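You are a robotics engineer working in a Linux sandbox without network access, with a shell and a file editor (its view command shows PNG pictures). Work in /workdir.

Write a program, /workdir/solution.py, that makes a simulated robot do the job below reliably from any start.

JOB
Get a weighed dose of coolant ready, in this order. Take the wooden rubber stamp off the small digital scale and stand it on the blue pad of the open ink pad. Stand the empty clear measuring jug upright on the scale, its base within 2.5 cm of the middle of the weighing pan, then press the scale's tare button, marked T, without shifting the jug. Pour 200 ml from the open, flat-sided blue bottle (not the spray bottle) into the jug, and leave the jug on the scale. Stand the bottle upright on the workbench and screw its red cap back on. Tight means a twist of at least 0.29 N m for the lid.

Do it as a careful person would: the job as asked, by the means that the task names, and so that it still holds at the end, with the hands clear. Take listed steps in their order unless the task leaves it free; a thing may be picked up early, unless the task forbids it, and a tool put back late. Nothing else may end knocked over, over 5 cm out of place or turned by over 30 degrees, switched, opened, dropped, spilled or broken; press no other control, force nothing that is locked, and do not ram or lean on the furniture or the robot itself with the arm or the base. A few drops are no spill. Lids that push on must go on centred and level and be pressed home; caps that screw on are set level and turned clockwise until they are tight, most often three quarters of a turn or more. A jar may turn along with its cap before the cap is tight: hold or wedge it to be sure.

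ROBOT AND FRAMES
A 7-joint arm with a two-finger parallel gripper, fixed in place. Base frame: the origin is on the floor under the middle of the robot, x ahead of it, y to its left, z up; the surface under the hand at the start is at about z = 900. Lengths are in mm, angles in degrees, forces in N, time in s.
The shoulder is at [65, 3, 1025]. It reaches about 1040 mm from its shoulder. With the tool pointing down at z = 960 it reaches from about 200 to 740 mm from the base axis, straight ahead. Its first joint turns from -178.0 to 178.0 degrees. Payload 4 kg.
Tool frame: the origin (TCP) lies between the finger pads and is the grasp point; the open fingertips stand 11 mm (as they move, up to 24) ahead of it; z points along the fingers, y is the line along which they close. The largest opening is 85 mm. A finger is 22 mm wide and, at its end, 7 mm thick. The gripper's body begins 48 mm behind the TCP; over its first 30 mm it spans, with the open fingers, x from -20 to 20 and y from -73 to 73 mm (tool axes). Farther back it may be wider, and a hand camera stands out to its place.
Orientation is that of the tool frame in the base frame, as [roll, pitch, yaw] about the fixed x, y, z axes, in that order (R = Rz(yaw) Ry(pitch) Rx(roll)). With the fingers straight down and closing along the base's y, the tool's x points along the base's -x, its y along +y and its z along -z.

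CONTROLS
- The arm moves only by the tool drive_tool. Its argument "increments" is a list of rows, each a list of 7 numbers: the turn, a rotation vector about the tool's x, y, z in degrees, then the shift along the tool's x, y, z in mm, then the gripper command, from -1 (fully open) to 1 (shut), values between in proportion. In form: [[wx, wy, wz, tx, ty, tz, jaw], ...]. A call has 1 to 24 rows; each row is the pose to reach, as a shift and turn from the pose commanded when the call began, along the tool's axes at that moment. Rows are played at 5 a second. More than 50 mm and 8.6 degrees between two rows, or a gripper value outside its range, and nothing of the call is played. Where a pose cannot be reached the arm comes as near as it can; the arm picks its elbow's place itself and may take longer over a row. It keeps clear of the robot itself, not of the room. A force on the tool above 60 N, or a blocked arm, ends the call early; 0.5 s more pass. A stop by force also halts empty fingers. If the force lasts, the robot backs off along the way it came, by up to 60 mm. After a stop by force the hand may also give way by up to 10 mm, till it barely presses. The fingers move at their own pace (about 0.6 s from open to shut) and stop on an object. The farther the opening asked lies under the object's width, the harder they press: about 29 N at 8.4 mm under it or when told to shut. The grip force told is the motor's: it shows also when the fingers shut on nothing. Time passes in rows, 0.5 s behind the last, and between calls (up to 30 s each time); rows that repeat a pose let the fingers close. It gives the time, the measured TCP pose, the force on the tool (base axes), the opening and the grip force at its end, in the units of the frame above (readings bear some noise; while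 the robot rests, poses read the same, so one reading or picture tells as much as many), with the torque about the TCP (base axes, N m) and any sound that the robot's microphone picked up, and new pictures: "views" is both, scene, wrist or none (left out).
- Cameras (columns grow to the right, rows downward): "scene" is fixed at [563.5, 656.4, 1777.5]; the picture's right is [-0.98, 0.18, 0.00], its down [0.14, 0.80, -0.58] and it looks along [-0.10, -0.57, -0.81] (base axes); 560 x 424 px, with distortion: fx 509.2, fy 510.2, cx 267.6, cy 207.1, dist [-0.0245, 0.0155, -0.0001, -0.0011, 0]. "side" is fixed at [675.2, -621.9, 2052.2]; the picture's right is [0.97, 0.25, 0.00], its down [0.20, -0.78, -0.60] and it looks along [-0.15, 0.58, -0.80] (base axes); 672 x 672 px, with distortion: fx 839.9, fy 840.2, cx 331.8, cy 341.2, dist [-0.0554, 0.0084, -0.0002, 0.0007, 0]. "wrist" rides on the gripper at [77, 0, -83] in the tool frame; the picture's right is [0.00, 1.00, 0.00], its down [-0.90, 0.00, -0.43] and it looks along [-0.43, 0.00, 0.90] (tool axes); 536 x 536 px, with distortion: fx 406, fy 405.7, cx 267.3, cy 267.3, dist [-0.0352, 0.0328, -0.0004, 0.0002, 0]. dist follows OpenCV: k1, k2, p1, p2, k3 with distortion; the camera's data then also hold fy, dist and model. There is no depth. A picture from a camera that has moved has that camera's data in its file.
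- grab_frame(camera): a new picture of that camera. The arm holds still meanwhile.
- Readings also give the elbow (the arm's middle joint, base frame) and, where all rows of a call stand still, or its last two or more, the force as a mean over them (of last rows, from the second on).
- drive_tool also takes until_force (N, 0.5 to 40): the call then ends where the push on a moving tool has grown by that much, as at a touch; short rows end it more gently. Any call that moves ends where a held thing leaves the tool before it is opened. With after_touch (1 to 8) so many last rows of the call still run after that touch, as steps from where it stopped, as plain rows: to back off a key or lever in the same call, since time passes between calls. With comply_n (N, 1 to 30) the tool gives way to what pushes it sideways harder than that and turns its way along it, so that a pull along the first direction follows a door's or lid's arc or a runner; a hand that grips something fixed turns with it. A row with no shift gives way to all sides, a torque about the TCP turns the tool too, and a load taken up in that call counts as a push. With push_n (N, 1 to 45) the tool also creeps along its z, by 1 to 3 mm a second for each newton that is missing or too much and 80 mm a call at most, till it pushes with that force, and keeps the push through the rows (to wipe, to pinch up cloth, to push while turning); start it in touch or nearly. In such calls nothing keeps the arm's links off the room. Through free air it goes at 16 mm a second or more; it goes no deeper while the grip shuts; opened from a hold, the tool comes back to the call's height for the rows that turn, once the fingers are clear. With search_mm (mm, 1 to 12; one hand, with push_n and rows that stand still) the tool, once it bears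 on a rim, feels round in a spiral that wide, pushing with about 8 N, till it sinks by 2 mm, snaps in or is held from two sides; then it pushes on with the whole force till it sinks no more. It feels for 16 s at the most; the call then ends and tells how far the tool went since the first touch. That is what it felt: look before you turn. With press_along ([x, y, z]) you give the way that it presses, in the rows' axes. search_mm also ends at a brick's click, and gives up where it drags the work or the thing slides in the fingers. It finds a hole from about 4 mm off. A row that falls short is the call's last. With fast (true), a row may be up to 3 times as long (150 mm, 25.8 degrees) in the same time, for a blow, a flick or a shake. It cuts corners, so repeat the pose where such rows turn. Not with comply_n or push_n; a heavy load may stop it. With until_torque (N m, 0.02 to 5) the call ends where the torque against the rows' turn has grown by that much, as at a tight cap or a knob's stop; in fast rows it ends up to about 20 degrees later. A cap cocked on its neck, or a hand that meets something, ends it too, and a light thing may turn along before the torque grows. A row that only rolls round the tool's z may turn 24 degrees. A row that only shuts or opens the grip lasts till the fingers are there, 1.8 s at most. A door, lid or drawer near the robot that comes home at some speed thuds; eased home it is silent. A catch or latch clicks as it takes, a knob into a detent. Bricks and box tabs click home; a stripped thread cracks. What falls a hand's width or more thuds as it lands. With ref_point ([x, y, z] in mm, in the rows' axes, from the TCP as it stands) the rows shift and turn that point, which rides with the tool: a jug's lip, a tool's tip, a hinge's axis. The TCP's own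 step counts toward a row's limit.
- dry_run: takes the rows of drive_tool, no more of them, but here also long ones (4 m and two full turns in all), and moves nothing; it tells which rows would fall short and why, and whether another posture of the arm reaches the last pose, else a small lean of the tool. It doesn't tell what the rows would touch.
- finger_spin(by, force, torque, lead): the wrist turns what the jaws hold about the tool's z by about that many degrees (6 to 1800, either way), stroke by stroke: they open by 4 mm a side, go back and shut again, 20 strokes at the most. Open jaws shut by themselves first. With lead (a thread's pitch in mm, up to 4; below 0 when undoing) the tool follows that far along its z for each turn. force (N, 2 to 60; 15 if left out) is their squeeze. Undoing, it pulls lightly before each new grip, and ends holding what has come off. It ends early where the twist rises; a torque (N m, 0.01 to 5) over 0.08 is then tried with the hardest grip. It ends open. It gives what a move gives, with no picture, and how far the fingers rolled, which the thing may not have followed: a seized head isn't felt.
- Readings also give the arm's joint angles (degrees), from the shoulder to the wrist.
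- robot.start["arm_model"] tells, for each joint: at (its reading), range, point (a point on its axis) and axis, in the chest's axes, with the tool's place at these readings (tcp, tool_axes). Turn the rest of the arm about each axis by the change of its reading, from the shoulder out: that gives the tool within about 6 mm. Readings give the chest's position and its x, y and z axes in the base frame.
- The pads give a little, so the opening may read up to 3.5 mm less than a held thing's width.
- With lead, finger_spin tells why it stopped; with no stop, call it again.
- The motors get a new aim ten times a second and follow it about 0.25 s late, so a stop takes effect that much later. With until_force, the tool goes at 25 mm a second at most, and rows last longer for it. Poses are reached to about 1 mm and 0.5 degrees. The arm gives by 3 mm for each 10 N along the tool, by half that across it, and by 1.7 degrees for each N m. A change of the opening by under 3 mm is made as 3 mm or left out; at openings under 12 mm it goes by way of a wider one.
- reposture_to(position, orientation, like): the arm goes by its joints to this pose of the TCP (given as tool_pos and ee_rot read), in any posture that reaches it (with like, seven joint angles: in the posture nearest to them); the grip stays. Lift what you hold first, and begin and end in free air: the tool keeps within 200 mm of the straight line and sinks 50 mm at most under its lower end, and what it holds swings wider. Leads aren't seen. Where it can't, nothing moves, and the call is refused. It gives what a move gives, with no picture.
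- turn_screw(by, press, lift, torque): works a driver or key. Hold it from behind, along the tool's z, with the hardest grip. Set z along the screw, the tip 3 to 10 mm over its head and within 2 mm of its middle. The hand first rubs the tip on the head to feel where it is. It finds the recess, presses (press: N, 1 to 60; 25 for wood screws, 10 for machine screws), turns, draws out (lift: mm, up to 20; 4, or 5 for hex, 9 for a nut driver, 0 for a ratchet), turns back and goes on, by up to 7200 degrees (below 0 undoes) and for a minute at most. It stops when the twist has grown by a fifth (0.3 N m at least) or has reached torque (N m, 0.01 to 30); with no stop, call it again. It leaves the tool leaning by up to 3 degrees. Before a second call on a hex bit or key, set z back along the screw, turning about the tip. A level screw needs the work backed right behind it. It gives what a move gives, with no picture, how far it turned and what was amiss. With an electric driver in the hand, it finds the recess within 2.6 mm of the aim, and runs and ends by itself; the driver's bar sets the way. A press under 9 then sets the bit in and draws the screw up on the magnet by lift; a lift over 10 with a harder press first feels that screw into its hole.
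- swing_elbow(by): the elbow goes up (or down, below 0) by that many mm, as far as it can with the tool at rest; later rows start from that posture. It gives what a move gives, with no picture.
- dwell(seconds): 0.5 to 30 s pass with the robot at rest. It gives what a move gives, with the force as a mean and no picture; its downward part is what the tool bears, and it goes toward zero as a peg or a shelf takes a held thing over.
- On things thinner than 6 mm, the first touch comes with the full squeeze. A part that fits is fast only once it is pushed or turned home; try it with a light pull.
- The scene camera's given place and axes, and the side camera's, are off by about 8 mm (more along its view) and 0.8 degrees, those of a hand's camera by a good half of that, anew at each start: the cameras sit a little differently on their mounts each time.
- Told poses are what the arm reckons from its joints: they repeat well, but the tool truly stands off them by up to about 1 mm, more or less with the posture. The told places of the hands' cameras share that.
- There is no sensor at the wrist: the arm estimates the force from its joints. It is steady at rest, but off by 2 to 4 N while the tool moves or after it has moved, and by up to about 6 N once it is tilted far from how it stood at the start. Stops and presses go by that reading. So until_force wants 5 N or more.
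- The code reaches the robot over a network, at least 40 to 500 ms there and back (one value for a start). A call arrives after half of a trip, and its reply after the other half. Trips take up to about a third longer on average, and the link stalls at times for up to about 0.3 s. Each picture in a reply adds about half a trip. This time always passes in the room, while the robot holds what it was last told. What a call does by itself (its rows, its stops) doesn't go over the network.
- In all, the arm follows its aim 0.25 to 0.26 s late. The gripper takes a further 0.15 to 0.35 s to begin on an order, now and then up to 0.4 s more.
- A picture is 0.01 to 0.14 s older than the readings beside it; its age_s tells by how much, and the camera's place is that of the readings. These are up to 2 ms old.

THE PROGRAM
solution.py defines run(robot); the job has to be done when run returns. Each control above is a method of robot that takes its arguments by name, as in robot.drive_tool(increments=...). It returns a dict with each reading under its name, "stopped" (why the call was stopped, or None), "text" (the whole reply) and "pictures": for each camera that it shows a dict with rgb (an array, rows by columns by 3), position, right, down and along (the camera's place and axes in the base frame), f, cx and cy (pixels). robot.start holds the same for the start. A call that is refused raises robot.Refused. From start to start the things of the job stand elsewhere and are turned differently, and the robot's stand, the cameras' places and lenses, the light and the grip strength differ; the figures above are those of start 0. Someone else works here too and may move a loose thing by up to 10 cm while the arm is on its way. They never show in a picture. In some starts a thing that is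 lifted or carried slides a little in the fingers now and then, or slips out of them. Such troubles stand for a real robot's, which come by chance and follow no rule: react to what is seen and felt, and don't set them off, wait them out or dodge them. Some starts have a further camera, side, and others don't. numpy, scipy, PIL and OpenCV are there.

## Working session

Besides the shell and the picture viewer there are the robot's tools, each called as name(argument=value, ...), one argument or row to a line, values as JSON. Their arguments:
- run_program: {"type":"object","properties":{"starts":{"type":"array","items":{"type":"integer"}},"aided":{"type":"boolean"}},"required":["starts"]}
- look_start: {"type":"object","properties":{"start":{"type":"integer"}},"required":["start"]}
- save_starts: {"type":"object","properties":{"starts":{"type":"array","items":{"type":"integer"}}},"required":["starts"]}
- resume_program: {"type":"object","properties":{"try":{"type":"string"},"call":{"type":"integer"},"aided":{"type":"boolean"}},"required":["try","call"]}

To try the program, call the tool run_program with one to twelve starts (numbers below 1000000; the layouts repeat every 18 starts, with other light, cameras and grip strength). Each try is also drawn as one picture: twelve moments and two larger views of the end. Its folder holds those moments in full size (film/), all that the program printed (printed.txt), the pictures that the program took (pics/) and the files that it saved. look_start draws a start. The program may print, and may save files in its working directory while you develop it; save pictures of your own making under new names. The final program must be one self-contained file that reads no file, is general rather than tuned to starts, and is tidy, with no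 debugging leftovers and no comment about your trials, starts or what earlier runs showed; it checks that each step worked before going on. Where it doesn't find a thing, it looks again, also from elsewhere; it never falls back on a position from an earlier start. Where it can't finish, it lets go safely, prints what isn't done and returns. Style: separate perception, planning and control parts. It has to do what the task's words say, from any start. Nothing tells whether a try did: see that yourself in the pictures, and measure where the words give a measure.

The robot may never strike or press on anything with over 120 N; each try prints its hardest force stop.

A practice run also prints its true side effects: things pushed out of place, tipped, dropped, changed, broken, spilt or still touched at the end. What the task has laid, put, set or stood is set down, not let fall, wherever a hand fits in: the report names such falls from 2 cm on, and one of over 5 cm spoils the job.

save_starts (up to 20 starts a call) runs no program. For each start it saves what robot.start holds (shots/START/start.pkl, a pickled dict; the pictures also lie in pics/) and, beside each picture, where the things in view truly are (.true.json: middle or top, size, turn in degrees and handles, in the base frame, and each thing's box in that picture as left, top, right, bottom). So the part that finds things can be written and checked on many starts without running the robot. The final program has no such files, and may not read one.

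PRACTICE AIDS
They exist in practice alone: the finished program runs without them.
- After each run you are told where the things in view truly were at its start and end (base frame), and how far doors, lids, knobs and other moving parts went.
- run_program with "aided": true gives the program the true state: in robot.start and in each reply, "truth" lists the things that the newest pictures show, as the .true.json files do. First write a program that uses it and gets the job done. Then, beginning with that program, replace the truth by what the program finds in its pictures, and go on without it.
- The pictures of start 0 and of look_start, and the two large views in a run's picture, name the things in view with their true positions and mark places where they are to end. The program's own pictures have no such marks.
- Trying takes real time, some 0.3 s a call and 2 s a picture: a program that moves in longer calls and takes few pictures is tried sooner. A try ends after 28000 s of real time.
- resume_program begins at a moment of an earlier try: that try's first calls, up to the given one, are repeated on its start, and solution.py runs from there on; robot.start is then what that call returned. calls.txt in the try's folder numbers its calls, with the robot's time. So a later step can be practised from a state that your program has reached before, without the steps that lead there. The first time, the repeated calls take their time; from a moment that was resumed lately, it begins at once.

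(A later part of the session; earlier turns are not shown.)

```bash
cd /workdir && cat src/40_job.py
```

```text
class Handler:
    """Looks for things and handles them, keeping track of where they are and of the way back."""

    LOOSE = ("scale", "pad", "stamp", "jug", "bottle", "cap")

    def __init__(self, robot):
        self.kinematics = Kinematics(robot.start["chest position"])
        self.arm = Arm(robot, self.kinematics)
        self.eyes = Eyes()
        self.cameras = [name for name in ("wrist", "side", "scene") if name in robot.start["pictures"]]
        self.places = {}            # the frame of each thing, as last seen
        self.doubtful = set()       # things that may not be there any more
        self.vouched = set()        # things that were doubted, but had not moved
        self.planner = Planner(self.kinematics, self.places)
        self.held = None            # the name of the thing in the hand, and the plan that took it
        self.grams = 0              # the scale's last reading
        self.way_back = []          # actions that, last one first, put things back and free the hand

    # ---- moving

    def travel(self, posture):
        spheres, ignore = hand_spheres(self.arm.gap), ()
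        if self.held:
            name, plan = self.held
            spheres, ignore = laden_spheres(name, plan.grip, plan.width), (name,)
        all_known = self.places.keys() - self.doubtful >= set(self.LOOSE)
        floor = OVER_CLUTTER if all_known else OVER_THINGS if self.places else OVER_ALL
        route = self.planner.route(self.arm.joints, posture, spheres, ignore, floor=floor)
        self.follow(need(route, "the arm has no free way"))

    def follow(self, route):
        for stop in route:
            if self.held:
                self.way_back.append(partial(self.arm.repose, self.arm.joints))
            self.arm.repose(stop)
            self.check_hold()

    def advance(self, *keys, pace=0.8):
        for key in keys:
            self.mark(pace)
            self.arm.move(key, pace=pace)
            self.check_hold()

    def mark(self, pace=1.0):
        self.way_back.append(partial(self.arm.move, self.arm.tool, pace=pace))

    def go_back(self):
        while self.way_back:
            self.way_back.pop()()
            self.check_hold()

    # ---- looking

    def look(self):
        load = []
        if self.held:
            name, plan = self.held
            load = [apply(inv(plan.grip), part * [1.15, 1.15, 1.03]) for part in LOOKS[name].body if name != "jug"]
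        return self.eyes.hand_view(self.arm.picture("wrist"), self.arm.gap, load)

    def look_round(self):
        """Pictures of the whole bench from above."""
        headings = np.linspace(-68, 60, 5)
        reach = min(6 * self.planner.leeway, 12) * self.planner.chance.random()
        here = self.kinematics.bearing_to(self.arm.tool[:3, 3])
        self.travel(self.kinematics.overview(np.clip(here, headings[0], headings[-1])))
        self.arm.grip(OPEN)
        pictures = []
        for heading in headings[::-1] if here > 0 else headings:
            self.arm.repose(self.kinematics.overview(heading, reach))
            pictures.append(self.arm.picture("wrist"))
        return pictures

    def visit(self, name, frame, distance, swing):
        """Bring the hand's camera to a view of a thing at this frame, if there is such a view."""
        point = apply(frame, LOOKS[name].probes.mean(0) / 2)
        posture = self.planner.viewpoint(point, self.arm.joints, distance, swing, (name, "stamp", "scale"))
        if posture is not None:
            self.travel(posture)
            self.arm.grip(OPEN)

    def standing_loose(self):
        """The loose things that are not in the hand. A capped bottle goes by its cap."""
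        apart_from = [self.held and self.held[0], cap_is_on_neck(self.places) and "bottle"]
        return [name for name in self.LOOSE if name not in apart_from]

    def confirm(self, *names, slack=12.0):
        """Check in a new picture that these things are still in their places, and note just where."""
        view = self.look()
        others = [name for name in self.standing_loose() if name not in names]
        for name in [*names, *others]:
            old = self.places[name]
            found = self.eyes.fit(name, [view], old)
            if name in self.vouched and found is None:
                continue
            if name in others:
                if found is None and self.eyes.has_moved(name, view, self.places):
                    self.doubtful.add(name)
            elif found is None or apart(found, old)[0] > slack:
                self.doubtful.add(name)
            else:
                self.places[name] = found
        self.settle_doubts()

    def settle_doubts(self):
        need(not self.doubtful, f"not where it was: the {', the '.join(sorted(self.doubtful))}")

    def outlooks(self, name):
        """Where a lost thing may be, and from which side to look: first about its old place."""
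        if name in self.places:
            yield from ((self.places[name], swing) for swing in (0, 50, -50))
        views = [self.eyes.hand_view(picture, OPEN) for picture in self.look_round()]
        yield from itertools.product(self.eyes.hunches(name, views, self.places)[:3], (-25, 25))

    def locate(self, name):
        """Look for a thing until it is found."""
        for frame, swing in self.outlooks(name):
            self.visit(name, frame, 440, swing)
            found = self.eyes.find(name, [self.look()], self.places, frame[:3, 3], 180)
            if found is not None:
                unmoved = name in self.places and apart(found, self.places[name])[0] < 6
                (self.vouched.add if unmoved else self.vouched.discard)(name)
                self.doubtful.discard(name)
                self.places[name] = found
                return
        raise Setback(f"the {name} is not to be seen")

    def weigh(self, likely=range(1000)):
        """The scale's reading, by the first camera that shows a likely one, or None."""
        for camera in self.cameras:
            if camera == "wrist":
                grams = Display.read(self.look(), self.places["scale"], 10)
            else:
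                grams = Display.read(View(self.arm.picture(camera)), self.places["scale"], 36)
            if grams in likely:
                self.grams = grams
                return grams
        return None

    # ---- handling

    def come_up(self, plan, name, *beside):
        """Bring the hand before a thing, looking at two stops that all is still in its place."""
        self.arm.grip(plan.opening)
        self.travel(plan.posture)
        self.confirm(name, *beside)
        self.advance(self.places[name] @ plan.lead[1], pace=1.0)
        self.confirm(name, *beside)

    def check_hold(self):
        if self.held:
            name, plan = self.held
            in_place = abs(self.arm.gap - plan.width) < 4.2 and not self.arm.lost_hold
            need(in_place, f"the {name} is not in the fingers as it should be")

    def take(self, name, plan):
        """Grasp a thing and lift it to the first frame of its way."""
        self.come_up(plan, name)
        self.vouched.discard(name)
        self.doubtful.add(name)
        for key in [*plan.lead[2:], plan.grip]:
            self.mark()
            need(not self.arm.feel(self.places[name] @ key, 9), f"the hand met something at the {name}")
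        self.doubtful.discard(name)
        self.arm.grip(0)
        self.held = name, plan
        self.way_back += [self.release, partial(self.lower, self.arm.tool)]
        self.check_hold()
        lifted = plan.way[0] @ plan.grip
        self.arm.move(shift(*self.arm.tool[:2, 3] - lifted[:2, 3]) @ lifted, pace=0.6)
        self.check_hold()

    def lower(self, tool):
        """Lower the held thing till it stands, with the tool about at this frame."""
        height = self.arm.tool[2, 3] - tool[2, 3]
        if height > 3:
            self.arm.move(shift(z=min(48, height)) @ tool, pace=0.8)
            for force in (5, 7):
                self.arm.feel(shift(z=-14) @ tool, force, 2.5)
                if self.arm.tool[2, 3] < tool[2, 3] + 9:
                    break

    def release(self):
        self.arm.grip(self.held[1].opening)
        self.held = None

    def withdraw(self, distance=RETREAT):
        self.way_back = []
        self.arm.move(self.arm.tool @ shift(z=-distance))

    def transfer(self, name, plan, onto=None):
        """Move a thing by a plan, and see where it stands then."""
        self.take(name, plan)
        self.advance(*(plan.way[1:-1] @ plan.grip))
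        goal = plan.way[-1]
        if onto:
            on_it = inv(self.places[onto]) @ goal
            self.confirm(onto)
            goal = self.places[onto] @ on_it
        self.mark()
        self.lower(goal @ plan.grip)
        self.release()
        self.places[name] = goal
        self.withdraw()
        self.confirm(name)

    def give_up_hold(self):
        """Free the hand of a thing that has slipped out, though the fingers may have caught it anew."""
        name, plan = self.held
        self.places[name] = standing(ground(self.places, [self.arm.tool[:3, 3]])[0], 0)
        self.held = None
        self.way_back = [partial(self.arm.rise_to, self.arm.tool[2, 3] + 60), partial(self.arm.grip, plan.opening)]
        if self.arm.gap > 3:
            top = self.places[name][2, 3] + skin(name)[:, 2].max()
            self.arm.feel(at_height(self.arm.tool, min(top, self.arm.tool[2, 3]) - 15), 6, 2.5)

    def recover(self):
        """Put back what is held, and bring the hand into the open."""
        while self.way_back:
            try:
                if self.held:
                    name, plan = self.held
                    self.doubtful.add(name)
                    self.arm.wait(0.5)
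                    if self.arm.lost_hold or self.arm.gap < plan.width / 2:
                        self.give_up_hold()
                self.go_back()
            except Exception as setback:
                print(f"While backing off: {setback}.")


class Job(Handler):
    """The steps of the job. Each looks before it acts, checks its result and can be done anew."""

    FIRM_STROKES = 3

    def __init__(self, robot):
        super().__init__(robot)
        self.surveyed = self.tared = self.dosed = self.inspected = False
        self.firm_strokes = 0
        self.first_places = {}

    def open_steps(self):
        """The steps that remain, in their order, each with its purpose."""
        steps = [(self.surveyed, self.survey, "find the things"),
                 (self.surveyed and stamp_is_on_pad(self.places), self.move_stamp, "stand the stamp on the ink pad"),
                 (self.surveyed and jug_is_on_pan(self.places), self.move_jug, "stand the jug on the scale"),
                 (self.tared, self.tare, "tare the scale"),
                 (self.dosed, self.pour, "pour the dose and stand the bottle on the bench"),
                 (self.surveyed and cap_is_on_neck(self.places), self.put_cap_on, "screw the cap on"),
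                 (self.firm_strokes >= self.FIRM_STROKES, self.tighten_cap, "tighten the cap"),
                 (self.inspected, self.inspect, "check the result")]
        return [(step, purpose) for done, step, purpose in steps if not done]

    def survey(self):
        pictures = self.look_round()
        self.eyes.calibrate(pictures)
        self.places.update(self.eyes.find_all())
        scale = need(self.places.get("scale"), "the scale is not to be seen")
        for offset, distance, swing in (((-40, 400), 480, 0), ((260, 80), 480, 0), ((), 400, -55), ((), 400, 55)):
            self.visit("scale", scale @ shift(*offset), distance, swing)
            pictures.append(self.arm.picture("wrist"))
        need(self.eyes.calibrate(pictures), "the hand's camera cannot be calibrated")
        self.planner.camera = WRIST_CAMERA @ self.eyes.mount
        self.places.update(self.eyes.find_all())
        for name in self.LOOSE:
            if name not in self.places:
                self.locate(name)
        self.first_places = dict(self.places)
        self.surveyed = True

    def restand(self, name, planning):
        """Move a thing to a bare spot of the bench where the hand gets at it better."""
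        known = [self.first_places[other][:3, 3] for other in ("bottle", "jug")]
        plan = planning(partial(self.eyes.bench.bare, known=known), self.arm.joints)
        self.transfer(name, need(plan, f"there is no room to take the {name}"))

    def move_stamp(self):
        for _ in range(2):
            if is_toppled(self.places["stamp"]):
                self.restand("stamp", self.planner.restand_stamp)
        need(not is_toppled(self.places["stamp"]), "the stamp lies on its side")
        self.transfer("stamp", need(self.planner.stamp_to_pad(self.arm.joints), "the pad is out of reach"), "pad")
        need(stamp_is_on_pad(self.places), "the stamp is not squarely on the pad")

    def move_jug(self):
        plan = self.planner.jug_to_scale(self.arm.joints)
        if plan is None:
            self.restand("jug", self.planner.restand_jug)
            plan = need(self.planner.jug_to_scale(self.arm.joints), "the jug is out of reach")
        self.transfer("jug", plan, "scale")
        self.tared = self.tared and self.grams > 2
        need(jug_is_on_pan(self.places), "the jug is not in the middle of the pan")

    def tare(self):
        plan = need(self.planner.press(self.arm.joints), "the tare button is out of reach")
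        self.come_up(plan, "scale", "jug")
        self.mark()
        pressed = self.places["scale"] @ plan.grip @ shift(z=9)
        need(not self.arm.feel(pressed @ shift(z=-25), 9), "the hand met something over the button")
        need(self.arm.feel(pressed, 7 + 2 * self.planner.leeway, 2.5), "the fingers missed the button")
        self.go_back()
        self.arm.grip(OPEN)
        self.confirm("jug")
        need(self.weigh(range(2)), "the scale does not show zero")
        self.tared = True

    def pour(self):
        pour = self.planner.pour(self.arm.joints)
        if pour is None:
            self.restand("bottle", self.planner.restand_bottle)
            pour = need(self.planner.pour(self.arm.joints), "there is no room to take the bottle")
        self.places["bottle"] = pour.bottle
        self.take("bottle", pour.plan)
        self.follow(pour.route)
        doser = Doser(self.arm, pour.arc, pour.last_tilt, self.watch_bottle, self.weigh, self.grams)
        self.way_back.append(partial(doser.swing_to, SAFE_TILT))
        for tilt in (SAFE_TILT, FIRST_TILT):
            doser.swing_to(tilt)
            self.watch_bottle()
            self.watch_jug()
        print(f"The scale shows {doser.pour()} g.")
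        self.dosed = True
        self.go_back()
        self.confirm("bottle")

    def watch_bottle(self):
        self.check_hold()
        need(self.eyes.holds_bottle(self.arm.picture("wrist"), self.arm.gap, BODY_GRIP), "the bottle has slid")

    def watch_jug(self):
        """The held bottle hides the jug from the hand's camera, so the fixed ones must check on it."""
        pictures = [] if "jug" in self.vouched else [self.arm.picture(camera) for camera in self.cameras[1:]]
        if any(self.eyes.jug_has_moved(picture, self.places) for picture in pictures):
            self.doubtful.add("jug")
        self.settle_doubts()

    def put_cap_on(self):
        if self.planner.capping_posture() is None or self.planner.bottle_crowds_cap(self.arm.joints):
            self.restand("bottle", self.planner.restand_bottle)
        self.take("cap", need(self.planner.lift_cap(self.arm.joints), "the cap is out of reach"))
        self.travel(need(self.planner.capping_posture(), "the neck is out of reach"))
        self.confirm("bottle")
        above = self.arm.tool[2, 3]
        self.seat_cap()
        self.held, self.places["cap"] = None, self.places["bottle"] @ shift(z=CAP_HOME)
        self.way_back = [partial(self.arm.rise_to, above), partial(self.arm.grip, OPEN)]
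        room_to_turn = self.arm.joints[6] - self.kinematics.LOW[6]
        self.twist(min(room_to_turn, 275), step=14, push=min(0.7 * self.arm.squeeze, 25), torque=2 * TIGHT)
        self.go_back()
        self.confirm("cap")

    def seat_cap(self):
        """Set the held cap on the neck, dabbing round the aim in a spiral till it sinks."""
        cap = self.eyes.held_cap(self.arm.picture("wrist"), self.arm.gap, self.held[1].grip)
        seat = shift(*apply(self.places["bottle"], (0, 0, CAP_SEAT)) - cap[:3, 3]) @ self.arm.tool
        self.mark()
        for dab in range(45):
            aim = shift(*0.75 * np.sqrt(dab) * turn("z", 137.5 * dab)[:3, 0]) @ seat
            self.arm.move(shift(z=21) @ aim, pace=0.6)
            need(self.arm.feel(shift(z=-10) @ aim, 6, 2.0), "the cap missed the neck")
            self.check_hold()
            if self.arm.tool[2, 3] < seat[2, 3] + 6:
                return
        raise Setback("the cap does not go onto the neck")

    def twist(self, degrees, step, push, torque):
        """Turn clockwise under a push, and tell whether the twist grew to this torque."""
        self.arm.hold_still(4, push_n=float(push))
        self.arm.roll(degrees, step, push_n=float(push), until_torque=torque)
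        reached = "torque" in self.arm.stopped
        self.arm.hold_still(3, push_n=2)
        return reached

    def tighten_cap(self):
        """Twist the cap by its top, where a hard push holds the bottle fast on the bench.

        The arm's sense of torque is rough, so it must feel the cap tight in several strokes.
        """
        for stroke in range(12):
            if stroke % 4 == 0:
                self.travel(need(self.planner.capping_posture("cap"), "the cap is out of reach"))
            self.confirm("cap")
            touch = shift(*self.places["cap"][:3, 3]) @ shift(z=CAP_HEIGHT + 24) @ hand(yaw_of(self.arm.tool))
            self.way_back = [partial(self.arm.rise_to, self.arm.tool[2, 3]), partial(self.arm.grip, OPEN)]
            self.arm.grip(18)
            self.arm.move(shift(z=16) @ touch, pace=0.6)
            need(self.arm.feel(shift(z=-8) @ touch, 6, 2.0), "the fingers missed the cap")
            self.firm_strokes += self.twist(50, step=4, push=45, torque=TIGHT + 0.1)
            self.go_back()
            if self.firm_strokes >= self.FIRM_STROKES:
                self.confirm("cap")
                return
        raise Setback("the cap does not get tight")

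    def inspect(self):
        views = [self.eyes.hand_view(picture, OPEN) for picture in self.look_round()]
        for name in self.standing_loose():
            found = self.eyes.fit(name, views, self.places[name])
            if name not in self.vouched and (found is None or apart(found, self.places[name])[0] > 9):
                self.doubtful.add(name)
        self.settle_doubts()
        self.inspected = True

    def work(self):
        """Do the open steps, beginning anew after a setback, and return those that remain."""
        setbacks = Counter()
        while self.open_steps() and max(setbacks.values(), default=0) < 8:
            try:
                for name in filter(self.doubtful.__contains__, self.LOOSE):
                    self.locate(name)
                self.open_steps()[0][0]()
                self.vouched.clear()
                self.planner.leeway = self.eyes.leeway = 0
            except Exception as setback:
                print(f"Setback: {setback}.")
                purpose = self.open_steps()[0][1]
                self.planner.leeway = self.eyes.leeway = setbacks[purpose]
                setbacks[purpose] += 1
                self.recover()
        return self.open_steps()


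def stamp_is_on_pad(places):
    foot = apply(inv(places["pad"]) @ places["stamp"], slab(62, 32, 1, 0))
    return bool((np.abs(foot[:, :2]) < (47, 28)).all()) and not is_toppled(places["stamp"])


def jug_is_on_pan(places):
    return bool(norm((places["jug"] - places["scale"])[:2, 3]) < 15)


def cap_is_on_neck(places):
    return bool(places["cap"][2, 3] > BENCH + CAP_HOME / 2)


def run(robot):
    for _, purpose in Job(robot).work():
        print(f"Not done: {purpose}.")
```

```bash
cd /workdir && sed -n 1,330p src/20_planning.py
```

```text
# ======================================================================================
# Planning
# ======================================================================================

# The room that each thing takes up: boxes (low corner, high corner, radius of the upright
# edges) in the thing's frame. The frame of the sheet folder lies under its red grip and also
# carries what is built in with it: the press, the cabinet, the deburring machine and the wall.
SOLIDS = {
    "scale": [((-128, -85, 0), (92, 85, 19), 15)],
    "stamp": [((-31, -16, 0), (31, 16, 20), 2), ((-16, -16, 20), (16, 16, 78), 16)],
    "pad": [((-55, -36, 0), (55, 108, 16), 2)],
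    "jug": [((-55, -55, 0), (55, 55, 70), 55), ((-61, -61, 70), (61, 61, 146), 61),
            ((-74, -15, 120), (-50, 15, 146), 10), ((50, -10, 25), (101, 10, 135), 2)],
    "bottle": [((-59, -29, 0), (59, 29, 165), 12), ((-48, -26, 165), (48, 26, 185), 15),
               ((-32, -23, 185), (32, 23, 200), 20), ((-18, -18, 200), (18, 18, 223), 18)],
    "cap": [((-20, -20, 0), (20, 20, 22), 20)],
    "spray": [((-48, -48, 0), (48, 48, 160), 48), ((-72, -72, 160), (72, 72, 245), 72)],
    "folder": [((176, -133, 0), (326, 133, 97), 2), ((140, -106, 60), (178, 106, 85), 2),
               ((-14, -87, 30), (14, 87, 58), 2), ((0, -87, 35), (148, -73, 66), 2),
               ((0, 73, 35), (148, 87, 66), 2),
               ((258, -106, 90), (312, 106, 202), 2), ((280, -68, 165), (396, 68, 195), 22),
               ((13, 260, 0), (273, 415, 45), 2), ((58, 280, 0), (263, 380, 260), 2),
               ((103, 275, 200), (148, 315, 490), 2), ((493, 50, 0), (654, 460, 330), 2),
               ((-10, -1400, 0), (320, -980, 260), 2), ((654, -1500, 0), (900, 600, 1500), 2)],
}
ROBOT_SOLIDS = [((-900, 148, 700), (-21, 216, 1800), 34),     # the stand's mast, and no way round it
                ((-156, 80, 1480), (40, 276, 1515), 98),      # the mast's head, however it is turned
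                ((-176, 60, 1515), (60, 296, 1600), 118)]

HOVER = 110.0           # how far before a grasp the hand stops to look
RETREAT = 80.0
ROOM = 22.0             # clearance sought on the way
OVER_CLUTTER, OVER_THINGS, OVER_ALL = BENCH + 35, BENCH + 250, BENCH + 450      # heights for travel
CAP_GRIP = 29.0         # height of the tool's origin over the foot of the held cap
CAP_BERTH = 110.0       # how far from the cap the bottle must stand for the hand to pass
BODY_GRIP = shift(-14.5, 0, 108) @ hand(0, 82)       # so deep that the palm backs the bottle
BODY_LEAD = np.array([shift(-70, 0, 290) @ hand(0, 58), shift(-40, 0, 215) @ hand(0, 80),
                      shift(-30, 0, 114) @ hand(0, 82)])
SAFE_TILT, FIRST_TILT, LAST_TILT = 25.0, 50.0, 95.0

KNOB_WIDTH, RIM_WIDTH, HANDLE_WIDTH, NECK_WIDTH, BODY_WIDTH, CAP_WIDTH = 31.5, 6.0, 9.0, 34.0, 57.0, 39.5

Plan = namedtuple("Plan", "posture opening width grip lead way")
Tip = namedtuple("Tip", "posture merit arc last_tilt")
Pour = namedtuple("Pour", "bottle plan route arc last_tilt")


class Kinematics:
    """The seven-joint arm. All methods work on stacks of postures."""

    UPPER, FORE, HAND = 420.76, 314.34, 309.5
    LINKS = np.array([[0, 0, 0], [0, -5.38, 0], [0, -6.4, 210.38], [0, 6.38, 210.38],
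                      [0, 6.4, 208.44], [0, 0.2, 105.9], [0, 0.15, 167.5], [0, 0, 142.0]])
    AXES = ((2, 1), (1, 1), (2, -1), (1, 1), (2, -1), (1, 1), (2, -1))      # axis and sense
    LOW = np.array([-175, -126, -175, 2, -175, -117, -175.0])
    HIGH = np.array([175, 126, 175, 145, 175, 117, 175.0])
    CRANK = np.array([0, 0, 0, 0, -25, -28, 28, 28, 18, 0, 0, 0])       # the links lie side by side at the elbow
    ELBOW_SWINGS = np.radians(np.arange(-84, 85, 14.0))

    def __init__(self, chest):
        self.shoulder = np.asarray(chest, float) + [60, 0, 0]

    def forward(self, joints):
        """The tool's frame, a point on each joint's axis, and the axes."""
        angles = np.radians(joints)
        stack = angles.shape[:-1]
        basis = np.tile(np.eye(3), stack + (1, 1))
        point, points, axes = self.shoulder, [], []
        for joint, (axis, sense) in enumerate(self.AXES):
            point = point + basis @ self.LINKS[joint]
            points.append(point)
            axes.append(sense * basis[..., axis])
            cos, sin = np.cos(angles[..., joint, None]), sense * np.sin(angles[..., joint, None])
            i, j = (axis + 1) % 3, (axis + 2) % 3
            basis[..., i], basis[..., j] = (cos * basis[..., i] + sin * basis[..., j],
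                                            cos * basis[..., j] - sin * basis[..., i])
        tool = np.tile(np.eye(4), stack + (1, 1))
        tool[..., :3, :3] = basis * [-1, -1, 1]
        tool[..., :3, 3] = point + basis @ self.LINKS[7]
        return tool, np.stack(points, -2), np.stack(axes, -2)

    def postures(self, tools):
        """For each tool frame a choice of postures that reach it; NaN where it is too far."""
        wrist = (tools[..., :3, 3] - self.HAND * tools[..., :3, 2] - self.shoulder)[..., None, :]
        far, out = norm(wrist, axis=-1, keepdims=True), unit(wrist)
        with np.errstate(invalid="ignore"):
            bend = np.arccos((far ** 2 - self.UPPER ** 2 - self.FORE ** 2) / (2 * self.UPPER * self.FORE))
            rise = np.arccos((far ** 2 + self.UPPER ** 2 - self.FORE ** 2) / (2 * far * self.UPPER))
        above = unit(UP - out * out[..., 2:])
        swings = self.ELBOW_SWINGS[:, None]
        toward_elbow = above * np.cos(swings) + np.cross(out, above) * np.sin(swings)
        hinge = np.cross(toward_elbow, out)

        def link(angle):
            along = out * np.cos(angle) + toward_elbow * np.sin(angle)
            return np.stack([np.cross(hinge, along), hinge, along], -1)

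        def zyz(m, flip):
            return (np.arctan2(flip * m[..., 1, 2], flip * m[..., 0, 2]),
                    flip * np.arccos(np.clip(m[..., 2, 2], -1, 1)),
                    np.arctan2(flip * m[..., 2, 1], -flip * m[..., 2, 0]))

        upper = link(rise)
        rest = np.swapaxes(link(rise - bend), -1, -2) @ (tools[..., None, :3, :3] * [-1, -1, 1])
        found = []
        for shoulder_flip, wrist_flip in itertools.product((1, -1), repeat=2):
            (q1, q2, q3), (q5, q6, q7) = zyz(upper, shoulder_flip), zyz(rest, wrist_flip)
            found.append(np.stack([q1, q2, -q3, bend[..., 0] + 0 * q1, -q5, q6, -q7], -1))
        return np.degrees(np.concatenate(found, -2))

    def slack(self, joints):
        """How far a posture is from the joints' stops and from the arm's full stretch."""
        slack = np.minimum(joints - self.LOW, self.HIGH - joints).min(-1)
        return np.nan_to_num(np.minimum(slack, 0.7 * (joints[..., 3] - 14)), nan=-99.0)

    def track(self, joints, path):
        """The postures that the drive takes along a path, and whether it keeps to the path."""
        lever, trace = 300.0, []
        keeps = np.ones(len(joints), bool)
        for goal in path:
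            before = joints
            for _ in range(2):
                tool, points, axes = self.forward(joints)
                twist = np.cross(tool[:, :3, :3], goal[:3, :3], axisa=1, axisb=0).sum(1) / 2
                error = np.hstack([goal[:3, 3] - tool[:, :3, 3], lever * twist])
                effect = np.concatenate([np.cross(axes, tool[:, None, :3, 3] - points), lever * axes], 2)
                gram = np.swapaxes(effect, 1, 2) @ effect + 60 * np.eye(6)
                joints = joints + np.degrees(effect @ np.linalg.solve(gram, error[..., None]))[..., 0]
            keeps &= (norm(error, axis=1) < 12) & (np.abs(joints - before).max(1) < 18)
            trace.append(joints)
        return np.stack(trace, 1), keeps

    def bearing_to(self, point):
        return bearing(point[:3] - self.shoulder)

    @staticmethod
    def overview(heading, reach=0.0):
        """The camera high above everything, the elbow off the mast; farther out with more `reach`."""
        return np.array([min(heading, 0), 5 + reach, min(-heading, 0), 31 - 0.5 * reach, 0, 112 - 0.6 * reach, 0.0])


def hand_spheres(opening):
    """Spheres (x, y, z, radius) in the tool's frame that enclose the hand."""
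    pad, tip = opening / 2 + 2, fingertip_reach(opening)
    paired = [(0, pad, tip - 9, 11), (0, pad + 3, tip - 27, 14), (0, pad + 10, tip - 52, 22),
              (0, pad / 2 + 27, -68, 24), (56, 24, -156, 27)]
    single = [(0, 0, -72, 26), (-36, 0, -104, 26), (82, 0, -102, 23), (55, 0, -115, 20),
              (0, 0, -310, 60)] + [(0, 0, z, 43) for z in range(-125, -280, -36)]
    return np.array(single + [(x, side * y, z, r) for x, y, z, r in paired for side in (1, -1)], float)


def skin(name):
    """Points all over a thing, in its frame."""
    points = []
    for low, high, corner in SOLIDS[name]:
        size, middle = np.subtract(high, low), np.add(high, low) / 2
        count = 16 if corner > 30 else 8 if corner > 5 else 4
        for z in np.linspace(low[2], high[2], 2 + int(size[2] // 60)):
            points.append(slab(size[0], size[1], corner, z, middle[:2], count))
            if size[0] - 2 * corner > 60:
                points.append([[middle[0], low[1], z], [middle[0], high[1], z]])
    return np.vstack(points)


def laden_spheres(name, grip, width):
    """Spheres in the tool's frame that enclose the hand and the thing in it."""
    return np.vstack([hand_spheres(width), np.pad(apply(inv(grip), skin(name)), ((0, 0), (0, 1)))])


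def stays_clear(room, wanted):
    """Whether clearances along a path reach what is wanted, but for tight places at its ends."""
    steps = np.arange(len(room))
    near_ends = np.minimum(room[0] + 2 * steps, room[-1] + 2 * steps[::-1]) - 4
    return bool((room >= np.minimum(wanted, near_ends)).all())


def lead_in(grip):
    """Where the hand stops to look on its way into a grip."""
    return [grip @ shift(z=-HOVER), grip @ shift(z=-45)]


def keeps_off_bench(tool):
    """Whether the fingers stay over the bench, and the rest of the hand over what may lie on it."""
    spheres = hand_spheres(OPEN / 2)
    floors = np.where(spheres[:, 2] > -50, BENCH, OVER_CLUTTER)
    return bool((apply(tool, spheres[:, :3])[:, 2] - spheres[:, 3] > floors).all())


def at_height(frame, z):
    return shift(z=z - frame[2, 3]) @ frame


class PourArc:
    """The frames of the bottle as it tips with its lip over the jug.

    The held bottle hides all of the hand camera's picture but the upper corners. So as it tips
    it also swings about its lip, to keep the scale's display in the corner given by `side`.
    """

    def __init__(self, scale, jug, camera, side):
        self.rim = apply(jug, (0, 0, JUG_HEIGHT)) - 8 * scale[:3, 0]
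        digits = apply(scale, DISPLAY + [0, 5, 0])
        self.tilts = np.arange(FIRST_TILT, LAST_TILT + 1, 5.0)
        angles, swings = np.array([yaw_of(scale) - 110 * side, 15.0 * side]), []
        for tilt in self.tilts:
            corner = np.array([0.53 * side, np.interp(tilt, [50, 70, 95], [-0.18, -0.38, -0.52])])

            def miss(candidate):
                seen = apply(inv(self._frame(tilt, *candidate) @ BODY_GRIP @ camera), digits)
                return seen[:2] / seen[2] - corner

            angles = least_squares(miss, angles).x
            swings.append(angles)
        self.swings = np.array(swings)

    def _frame(self, tilt, heading, roll):
        behind = np.interp(tilt, [25, 45], [70, 8])
        above = np.interp(tilt, [25, 45, 60, 90], [135, 114, 91, 61])
        return (standing(self.rim, heading) @ shift(-behind, 0, above) @ turn("y", tilt)
                @ shift(-NECK_RADIUS, 0, -218) @ turn("z", roll))

    def frame(self, tilt, swung_as_at=None):
        swung = max(tilt, 1.6 * FIRST_TILT - 0.6 * tilt - 3) if swung_as_at is None else swung_as_at
        return self._frame(tilt, *(np.interp(swung, self.tilts, column) for column in self.swings.T))

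    def frames(self, first, last):
        return [self.frame(tilt) for tilt in np.linspace(first, last, 2 + int(abs(last - first) // 6))]


class Planner:
    """Chooses grasps and ways among the things in `places`, which the caller keeps up to date."""

    def __init__(self, kinematics, places):
        self.kinematics = kinematics
        self.places = places
        self.camera = WRIST_CAMERA
        self.chance = np.random.default_rng(0)
        self.leeway = 0             # with more of it, margins shrink and choices vary

    def _whim(self, count):
        return 8 * min(self.leeway, 2) * self.chance.random(count)

    # ---- clearances

    def room(self, centres, radii, ignore=()):
        """The least clearance in each set (last axis but one) of spheres."""
        least = np.full(centres.shape[:-1], 150.0)
        things = [(frame, SOLIDS[name]) for name, frame in self.places.items() if name not in ignore]
        for frame, boxes in things + [(np.eye(4), ROBOT_SOLIDS)]:
            x, y, z = np.moveaxis(apply(inv(frame), centres), -1, 0)
            for low, high, corner in boxes:
                over = np.maximum(low[2] - z, z - high[2])
                ahead = np.maximum(low[0] - x, x - high[0])
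                aside = np.maximum(low[1] - y, y - high[1])
                near = np.maximum(np.maximum(ahead, aside), over) < least
                ahead, aside, over = ahead[near] + corner, aside[near] + corner, over[near]
                level = self._box_distance(ahead, aside) - corner
                least[near] = np.minimum(least[near], self._box_distance(level, over))
        return (least - radii).min(-1)

    @staticmethod
    def _box_distance(a, b):
        return np.hypot(np.maximum(a, 0), np.maximum(b, 0)) + np.minimum(np.maximum(a, b), 0)

    def sweep(self, frames, spheres, ignore=()):
        return self.room(apply(frames, spheres[:, :3]), spheres[:, 3], ignore)

    def arm_room(self, joints, ignore=()):
        """The clearance of the arm's links from the room, and of the hand from the arm."""
        tool, points, axes = self.kinematics.forward(joints)
        shoulder, elbow, wrist = (points[..., i, None, :] for i in (1, 3, 5))
        shares = np.linspace(0, 1, 6)[:, None]
        upper, fore = shoulder + shares * (elbow - shoulder), elbow + shares * (wrist - elbow)
        links = np.concatenate([upper, fore], -2) + self.kinematics.CRANK[:, None] * axes[..., 3, None, :]
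        trunk = np.concatenate([upper, shoulder - 70 * UP, shoulder - 140 * UP], -2)
        spheres = hand_spheres(OPEN / 2)
        gaps = norm(apply(tool, spheres[:, :3])[..., None, :, :] - trunk[..., None, :], axis=-1)
        own = (gaps - spheres[:, 3]).min((-1, -2)) - 55
        return np.minimum.reduce([self.room(links, 52.0, ignore), links[..., 2].min(-1) - 52 - BENCH, own])

    # ---- postures and free travel

    def _traces(self, keys, ignore):
        """All the ways in which the arm gets along the keys, and the merit of each."""
        choice = self.kinematics.postures(keys[0])
        traces, keeps = self.kinematics.track(choice[self.kinematics.slack(choice) > 2], fill_path(keys))
        slack = self.kinematics.slack(traces).min(1)
        good = keeps & (slack > 2)
        if good.any():
            good[good] = self.arm_room(traces[good, ::2], ignore).min(1) > 15
        first = traces[good, 0]
        elbow_height = self.kinematics.forward(first)[1][:, 3, 2]
        merit = np.minimum(slack[good], 20) + 0.03 * elbow_height - 0.06 * np.abs(first[:, 2]) - 40 * (first[:, 5] < 0)
        return traces[good], merit + self._whim(len(first))

    def posture_for(self, keys, joints, ignore=()):
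        """The best posture in which to begin a path of the tool, or None."""
        traces, merit = self._traces(keys, ignore)
        return traces[np.argmax(merit - 0.04 * norm(traces[:, 0] - joints, axis=1)), 0] if len(traces) else None

    def _route_faults(self, stops, spheres, ignore, upright, floor):
        """By how much each of some routes fails in clearance, joint range or uprightness, and its length."""
        shares = np.linspace(0, 1, int(np.clip(np.abs(np.diff(stops, axis=1)[..., :6]).max() / 4, 6, 30)))
        trace = np.concatenate([stops[:, [i]] + shares[:, None] * (stops[:, [i + 1]] - stops[:, [i]])
                                for i in range(stops.shape[1] - 1)], 1)
        tools = self.kinematics.forward(trace)[0]
        centres = apply(tools, spheres[:, :3])
        over_clutter = (centres[..., 2] - spheres[:, 3]).min(-1) - floor
        measures = [(np.minimum(self.room(centres, spheres[:, 3], ignore), over_clutter), 2 * ROOM),
                    (self.arm_room(trace, ignore), ROOM), (self.kinematics.slack(trace), 4)]
        if upright is not None:
            tilts = np.degrees(np.arccos(np.clip(tools[..., 2, :3] @ upright, -1, 1)))
            measures += [(-tilts, -SAFE_TILT), (-tools[..., 2, 3], -OVER_ALL - 60 * self.leeway)]
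        fault = 0
        for value, wanted in measures:
            for end in (0, -1):
                wanted = np.minimum(wanted, value[:, [end]] + 0.4 * norm(trace - trace[:, [end]], axis=-1))
            fault = fault + np.maximum(wanted - value - 4, 0).max(1)
        return fault, norm(np.diff(tools[..., :3, 3], axis=1), axis=-1).sum(1)

    def route(self, start, goal, spheres, ignore=(), upright=None, floor=OVER_CLUTTER):
        """The postures by which the arm gets from one posture to another, or None.

        `spheres` enclose the hand and its load; `upright` is a direction on the tool to keep up, for
        a load that is also to be carried low.
        """
        def lifted(joints, share):
            wrist = self.kinematics.forward(joints)[1][5]
            high = self.kinematics.overview(np.clip(self.kinematics.bearing_to(wrist), -85, 85))
            return joints + share * np.append((high - joints)[:6], 0)
```

```bash
cd /workdir && sed -n 330,615p src/20_planning.py
```

```text
            return joints + share * np.append((high - joints)[:6], 0)

        def judge(vias):
            stops = np.array([[start, *pair, goal] for pair in vias])
            faults, lengths = self._route_faults(stops, spheres, ignore, upright, floor)
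            return faults, 10 * faults + 0.15 * lengths + np.abs(np.diff(stops, axis=1)).max(2).sum(1)

        if not judge([[]])[0][0]:
            return [goal]
        vias = np.array([[lifted(start + part * (goal - start), a), lifted(goal + part * (start - goal), b)]
                         for part in (0, 0.3) for a, b in itertools.product((0.12, 0.3, 0.6, 1), repeat=2)])
        for spread in np.geomspace(16, 3, 18):
            faults, costs = judge(vias)
            best = vias[np.lexsort((costs, faults > 0))[:4]]
            if upright is None and not faults.all():
                break
            vias = np.vstack([best[:1], best.mean(0) + self.chance.normal(0, spread, (31, 2, 7))])
        return None if faults.all() else [*best[0], goal]

    def _ranked(self, costs, keys, opening, ignore, least_room=5.0):
        """The options whose key frames the hand fits into and the arm reaches, best first."""
        slack = self.kinematics.slack(self.kinematics.postures(keys)).max(-1).min(-1)
        room = np.full(len(keys), -np.inf)
        room[slack > 2] = self.sweep(keys[slack > 2], hand_spheres(opening), ignore).min(-1, initial=99)
        total = np.asarray(costs) + 1.5 * np.maximum(25 - room, 0) + 1.5 * np.maximum(15 - slack, 0)
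        return [i for i in np.argsort(total + self._whim(len(keys))) if room[i] > least_room - 3 * self.leeway]

    def viewpoint(self, point, joints, distance, swing=0.0, ignore=()):
        """A posture from which the hand's camera has a free view of a point, or None."""
        heading = self.kinematics.bearing_to(point) + swing
        options = list(itertools.product(range(-80, 81, 20), (10, 22, 35, 50, 65), (1, 0.8)))
        tools = np.array([hand(heading + yaw, lean) for yaw, lean, _ in options])
        for tool, (_, _, share) in zip(tools, options):
            tool[:3, 3] = point - apply(tool @ WRIST_CAMERA, share * distance * np.array([0, -0.12, 1]))
        costs = [0.2 * abs(yaw) + 0.4 * abs(lean - 25) + 60 * (1 - share) for yaw, lean, share in options]
        costs += np.maximum(OVER_THINGS - tools[:, 2, 3], 0)
        for i in self._ranked(costs, tools[:, None], OPEN, (), 2 * ROOM):
            sight = np.linspace(point, apply(tools[i], WRIST_CAMERA[:3, 3]), 12)[2:]
            posture = self.posture_for([tools[i]], joints)
            if posture is not None and self.room(sight, 0.0, ignore) > 15:
                return posture
        return None

    # ---- carrying

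    def _way_out(self, name, grip, spheres, start):
        """Frames that bring a standing thing to where it can be lifted freely."""
        low, best = shift(z=9) @ start, (-np.inf, [])
        ignore = (name, "scale", "pad") if start[2, 3] > BENCH + 5 else (name,)
        for reach, angle, swing in [(0, 0, 0), *itertools.product((50, 100, 150), range(0, 360, 24), (0, 25, -25))]:
            out = shift(*reach * turn("z", angle)[:3, 0]) @ low @ turn("z", swing)
            slide = self.sweep(fill_path([low, out], 15) @ grip, spheres, ignore)
            rise = self.sweep(fill_path([out, shift(z=70) @ out], 15) @ grip, spheres, ignore).min()
            slack = self.kinematics.slack(self.kinematics.postures(shift(z=50) @ out @ grip)).max()
            if not reach and rise > 15 and slack > 6:
                return []
            squeeze = min(slide.min() - min(slide[0], ROOM), 0) + min(rise - 7, 0)
            merit = (min(rise, ROOM) + 3 * squeeze + 3 * min(slack, 10) + 0.5 * np.minimum(slide[:4], ROOM).mean()
                     - 0.03 * reach - 0.15 * abs(swing))
            best = max(best, (merit, [low, out] if reach else []), key=lambda pair: pair[0])
        return best[1]

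    def _ways(self, name, grip, spheres, start, end):
        """Free ways, short and low ones first, for a held thing from `start` to `end` in the air."""
        across = unit(np.cross(UP, end[:3, 3] - start[:3, 3]))
        choices = itertools.product((55, 110, 180, 260), (0.5, 0.25, 0.75), (0, 70, -70, 150, -150, 240, -240))
        for height, share, offset in sorted(choices, key=lambda c: 1.3 * c[0] + abs(c[2])):
            up = at_height(start, max(BENCH + height, start[2, 3] + 35))
            over = at_height(end, max(BENCH + height, end[2, 3]))
            via = at_height(shift(*offset * across) @ blend(up, over, [share])[0], max(up[2, 3], over[2, 3]))
            straight = not offset and abs(over[2, 3] - up[2, 3]) < 35
            if straight and share != 0.5:
                continue
            way = [up] + [via] * (not straight) + [over] + [end] * bool(over[2, 3] > end[2, 3] + 1)
            rise = self.sweep(fill_path([start, up]) @ grip, spheres, (name,))
            room = self.sweep(fill_path(way) @ grip, spheres, (name,))
            if rise.min() > min(rise[0], 10) - 3 and room.min() > 5 - self.leeway and stays_clear(room, ROOM):
                yield way

    def transfer(self, name, options, opening, width, joints, above):
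        """The best plan for one of the options (cost, grip, goal) to move a thing, or None."""
        if not options:
            return None
        start = self.places[name]
        costs, grips, goals = (np.array(column) for column in zip(*options))
        keys = np.stack([start @ grips @ shift(z=-HOVER), start @ grips, shift(z=above) @ goals @ grips,
                         goals @ grips, goals @ grips @ shift(z=-RETREAT)], 1)
        for i in self._ranked(costs, keys, opening, (name,))[:30]:
            if self.posture_for(keys[i], joints, (name,)) is None:
                continue
            grip, spheres = grips[i], laden_spheres(name, grips[i], width)
            out = self._way_out(name, grip, spheres, start)
            ways = self._ways(name, grip, spheres, [start, *out][-1], shift(z=above) @ goals[i])
            for way in itertools.islice(ways, 6):
                posture = self.posture_for([*keys[i, :2], *((out + way) @ grip), *keys[i, 3:]], joints, (name,))
                if posture is not None:
                    return Plan(posture, opening, width, grip, lead_in(grip), [*out, *way, goals[i]])
        return None

    # ---- the steps of the job

    def stamp_to_pad(self, joints):
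        """Take the stamp by its knob, and stand it lengthwise on the pad."""
        start, options = self.places["stamp"], []
        for flip in (0, 180):
            goal = self.places["pad"] @ standing((0, 0, PAD_HEIGHT), flip)
            for yaw, lean in itertools.product(range(0, 360, 15), (0, 12, 24, 36, 48, 60)):
                grip = shift(z=KNOB_HEIGHT) @ hand(yaw, lean) @ shift(z=-3)
                options.append((0.6 * lean + 0.1 * apart(start, goal)[1] + self._awkward(goal @ grip), grip, goal))
        return self.transfer("stamp", options, 65.0, KNOB_WIDTH, joints, above=70.0)

    def _jug_to(self, goals, leans, joints):
        """Pinch the jug's rim clear of handle and spout, and stand it at one of the goals (cost, frame)."""
        start, options = self.places["jug"], []
        round_rim = (35, 45, 60, 75, 90, 105, 120, 135, 145)
        for place, facing, lean, side in itertools.product(round_rim, (90, -90), leans, (1, -1)):
            grip = (turn("z", side * place) @ shift(JUG_RADIUS - 2, 0, JUG_HEIGHT - 15) @ turn("y", 4)
                    @ hand(facing, lean) @ shift(z=-6))
            if keeps_off_bench(start @ grip):
                cost = 0.012 * lean ** 2 + 0.2 * abs(place - 90) + self._awkward(start @ grip)
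                options += [(cost + more, grip, goal) for more, goal in goals]
        return self.transfer("jug", options, 42.0, RIM_WIDTH, joints, above=45.0)

    def jug_to_scale(self, joints):
        """Stand the jug on the pan, with its handle off the keys."""
        scale = self.places["scale"]
        turns = {0, 35, -35, round(np.clip(wrap(yaw_of(self.places["jug"]) - yaw_of(scale)), -50, 50))}
        goals = [(0.3 * abs(handle), scale @ standing((0, 0, PAN_HEIGHT), handle)) for handle in turns]
        return self._jug_to(goals, (0, 12, 24, 35, 47), joints)

    def _free_spots(self, name, are_bare, clearance):
        """Bare spots of the bench, those nearest to a thing first."""
        here = self.places[name][:3, 3]
        spots = level_grid((*here[:2], BENCH), 320, 40).reshape(-1, 3)
        room = self.room(spots[:, None] + np.outer([10, 90, 180], UP), 0.0, (name,))
        spots = spots[are_bare(spots, 55) & (room > clearance)]
        return spots[np.argsort(norm(spots - here, axis=1))]

    def stand_jug_up(self, are_bare, joints):
        """Stand the toppled jug up on the bench."""
        spots = self._free_spots("jug", are_bare, 85)[:60:3]
        goals = [standing(spot, yaw) for spot in spots for yaw in range(0, 360, 30)]
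        return self._jug_to([(0.2 * sum(apart(self.places["jug"], goal)), goal) for goal in goals], (35, 47, 58), joints)

    def restand_jug(self, are_bare, joints):
        """Take the jug from the side by its handle, and stand it where its rim is free."""
        start, options = self.places["jug"], []
        for spot in self._free_spots("jug", are_bare, 100)[:12]:
            for side, skew, lean, swing in itertools.product((1, -1), (0, 4, 8, 12), (54, 66, 78), (0, 30)):
                grip = shift(HANDLE_REACH + skew / 4, 0, 60) @ hand(side * (90 - skew), lean) @ shift(z=-3 - skew / 2)
                cost = 0.1 * skew ** 2 - 0.3 * lean + 0.1 * norm(spot - self.kinematics.shoulder)
                options.append((cost, grip, standing(spot, yaw_of(start) - side * swing)))
        return self.transfer("jug", options, 27.0, HANDLE_WIDTH, joints, above=35.0)

    def restand_stamp(self, are_bare, joints):
        """Stand the toppled stamp up or, failing that, lay it down with its knob toward the robot."""
        start = self.places["stamp"]
        knob = standing(apply(start, (0, 0, KNOB_HEIGHT)), bearing(-start[:, 2]))
        tools = [(skew, knob @ hand(skew, lean) @ turn("z", flip) @ shift(z=-11))
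                 for skew, lean, flip in itertools.product(range(-30, 31, 15), range(-48, 49, 12), (0, 180))]
        fingers = np.vstack(finger_parts(72))
        grips = [(skew, inv(start) @ tool) for skew, tool in tools if keeps_off_bench(tool)
                 and self.room(apply(fill_path([*lead_in(tool), tool], 4), fingers), 0.0).min() > 1]
        spots = self._free_spots("stamp", are_bare, 80)[:90:5]
        lying = shift(z=KNOB_RADIUS) @ inv(knob) @ start
        for attitude, swings in ((np.eye(4), range(-180, 180, 45)), (lying, range(-90, 91, 45))):
            goals = [(swing, standing(spot, self.kinematics.bearing_to(spot) + swing) @ attitude)
                     for spot in spots for swing in swings]
            options = [(0.3 * (abs(skew) + abs(swing)) + 0.1 * sum(apart(start, goal)), grip, goal)
                       for skew, grip in grips for swing, goal in goals if keeps_off_bench(goal @ grip)]
            plan = self.transfer("stamp", options, 72.0, KNOB_WIDTH, joints, above=45.0)
            if plan is not None:
                return plan
        return None

    def bottle_to(self, goal, joints):
        """Take the bottle by its neck from above, and stand it at the goal."""
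        start, options = self.places["bottle"], []
        for end, yaw, lean in itertools.product((goal, goal @ turn("z", 180)), range(0, 360, 15), (0, 12, 24)):
            grip = shift(z=NECK_HEIGHT + 5) @ hand(yaw, lean) @ shift(z=-8)
            options.append((lean + 0.1 * apart(start, end)[1] + self._awkward(start @ grip), grip, end))
        return self.transfer("bottle", options, 65.0, NECK_WIDTH, joints, above=35.0)

    def lift_cap(self, joints):
        """Take the cap squarely from above, and lift it."""
        start = self.places["cap"]
        grips = np.array([shift(z=CAP_GRIP) @ hand(yaw) for yaw in range(0, 360, 10)])
        keys = np.stack([start @ grips @ shift(z=-share * HOVER) for share in (1, 0.5, 0.25, 0)], 1)
        for i in self._ranked([self._awkward(tool) for tool in keys[:, 0]], keys, 58.0, ("cap",)):
            posture = self.posture_for(keys[i], joints, ("cap",))
            if posture is not None:
                return Plan(posture, 58.0, CAP_WIDTH, grips[i], lead_in(grips[i]), [shift(z=HOVER) @ start])
        return None

    def bottle_crowds_cap(self, joints):
        return apart(self.places["bottle"], self.places["cap"])[0] < CAP_BERTH and self.lift_cap(joints) is None

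    def capping_posture(self, name="bottle"):
        """The hand upright over the neck or the cap on it, wound back for a long turn, or None."""
        point = np.append(self.places[name][:2, 3], BENCH + CAP_SEAT + CAP_GRIP + 42)
        heading = self.kinematics.bearing_to(point)
        choice = self.kinematics.postures(shift(*point) @ hand(heading + 165))
        choice = choice[self.kinematics.slack(choice) > 1]
        return choice[norm(choice - self.kinematics.overview(heading), axis=1).argmin()] if len(choice) else None

    def _awkward(self, tool):
        """A small cost for a hand that is turned with its camera toward the robot."""
        return 0.05 * abs(wrap(yaw_of(tool) - self.kinematics.bearing_to(tool[:3, 3])))

    def press(self, joints):
        """A posture, and the frame on the scale in which the shut fingers touch the tare button."""
        away = bearing(BUTTON)
        options = list(itertools.product(range(0, 360, 20), (0, 45, -45, 80, -80), (2, 7, 12, 18)))
        touches = np.array([shift(*BUTTON) @ turn("z", away + way) @ turn("y", lean) @ hand(yaw) @ shift(z=-24)
                            for yaw, way, lean in options])
        tools = self.places["scale"] @ touches
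        stops = np.array([shift(z=-JUG_HEIGHT - ROOM), shift(z=-70), np.eye(4)])
        keys = tools[:, None] @ stops
        costs = [option[2] + 2 * self._awkward(tool) for option, tool in zip(options, tools)]
        for i in self._ranked(costs, keys, 0.0, ("scale",), 12.0):
            posture = self.posture_for(keys[i], joints)
            if posture is not None:
                return Plan(posture, 0.0, 0.0, touches[i], touches[i] @ stops[:2], [])
        return None

    def _suits_capping(self, spots):
        """Whether an upright hand can work above these spots, with room for a bottle to turn."""
        tools = np.array([shift(*spot) @ shift(z=CAP_SEAT + 70) @ hand(self.kinematics.bearing_to(spot))
                          for spot in spots])
        column = spots[:, None] + np.outer([10, 70, 140], UP)
        return ((self.kinematics.slack(self.kinematics.postures(tools)).max(-1) > 6)
                & (self.room(column, 0.0, ("bottle",)) > 72 - 3 * self.leeway)
                & (norm(spots - self.places["cap"][:3, 3], axis=1) > CAP_BERTH - 6 * self.leeway))

    def _tips(self):
        """The ways in which the arm can tip the bottle over the jug."""
        for side in (1, -1):
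            arc = PourArc(self.places["scale"], self.places["jug"], self.camera, side)
            for last in np.arange(LAST_TILT, 79, -3):
                tools = arc.frames(SAFE_TILT, last) @ BODY_GRIP
                traces, merits = self._traces(tools, ("bottle",))
                if len(traces) and self.sweep(tools, hand_spheres(BODY_WIDTH), ("bottle",)).min() > 10:
                    yield from (Tip(trace[0], merit + last, arc, last) for trace, merit in zip(traces, merits))
                    break

    def pours_from(self, bottles, costs, joints):
        """Pours, best first, for those frames of the bottle at which the hand can take its body."""
        keys = np.array(bottles)[:, None] @ np.array([*BODY_LEAD, BODY_GRIP])
        tips = list(self._tips())
        spheres = laden_spheres("bottle", BODY_GRIP, BODY_WIDTH)
        for i in self._ranked(costs, keys, OPEN, ("bottle",), 15.0)[:200]:
            lifted = shift(z=110) @ bottles[i]
            taking = zip(*self._traces([*keys[i], lifted @ BODY_GRIP], ("bottle",)))
            pairs = [(0.04 * norm(trace[0] - joints) + 0.15 * norm(trace[-1] - tip.posture) - merit - tip.merit,
                      trace, tip) for trace, merit in taking for tip in tips]
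            for _, trace, tip in sorted(pairs, key=lambda pair: pair[0])[:1]:
                route = self.route(trace[-1], tip.posture, spheres, ("bottle",), BODY_GRIP[2, :3])
                if route and self.route(joints, trace[0], hand_spheres(OPEN), ("bottle",)):
                    plan = Plan(trace[0], OPEN, BODY_WIDTH, BODY_GRIP, BODY_LEAD, [lifted])
                    yield Pour(bottles[i], plan, route, tip.arc, tip.last_tilt)

    def pour(self, joints):
        """A pour that takes the bottle where it stands, or None."""
        bottle = self.places["bottle"]
        if not self._suits_capping(bottle[None, :3, 3])[0]:
            return None
        return next(self.pours_from([bottle, bottle @ turn("z", 180)], [0, 0], joints), None)

    def restand_bottle(self, are_bare, joints):
        """A plan that stands the bottle where it can be poured from and capped, or None."""
        here = self.places["bottle"]
        steps = np.arange(-400, 401, 25.0)
        spots = here[:3, 3] + [(x, y, 0) for x in steps for y in steps]
        spots = spots[are_bare(spots, 62)]
        for wobble in ring(8, 0, count=4):
            spots = spots[self._suits_capping(spots + wobble)] if len(spots) else spots
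        spots = spots[np.argsort(norm(spots - here[:3, 3], axis=1))[:40 + 30 * self.leeway]]
        goals = [standing(spot, yaw) for spot in spots for yaw in range(0, 360, 15)]
        costs = [0.04 * apart(here, goal)[0] for goal in goals]
        for pour in self.pours_from(goals, costs, joints) if goals else ():
            plan = self.bottle_to(pour.bottle, joints)
            if plan is not None:
                return plan
        return None
```

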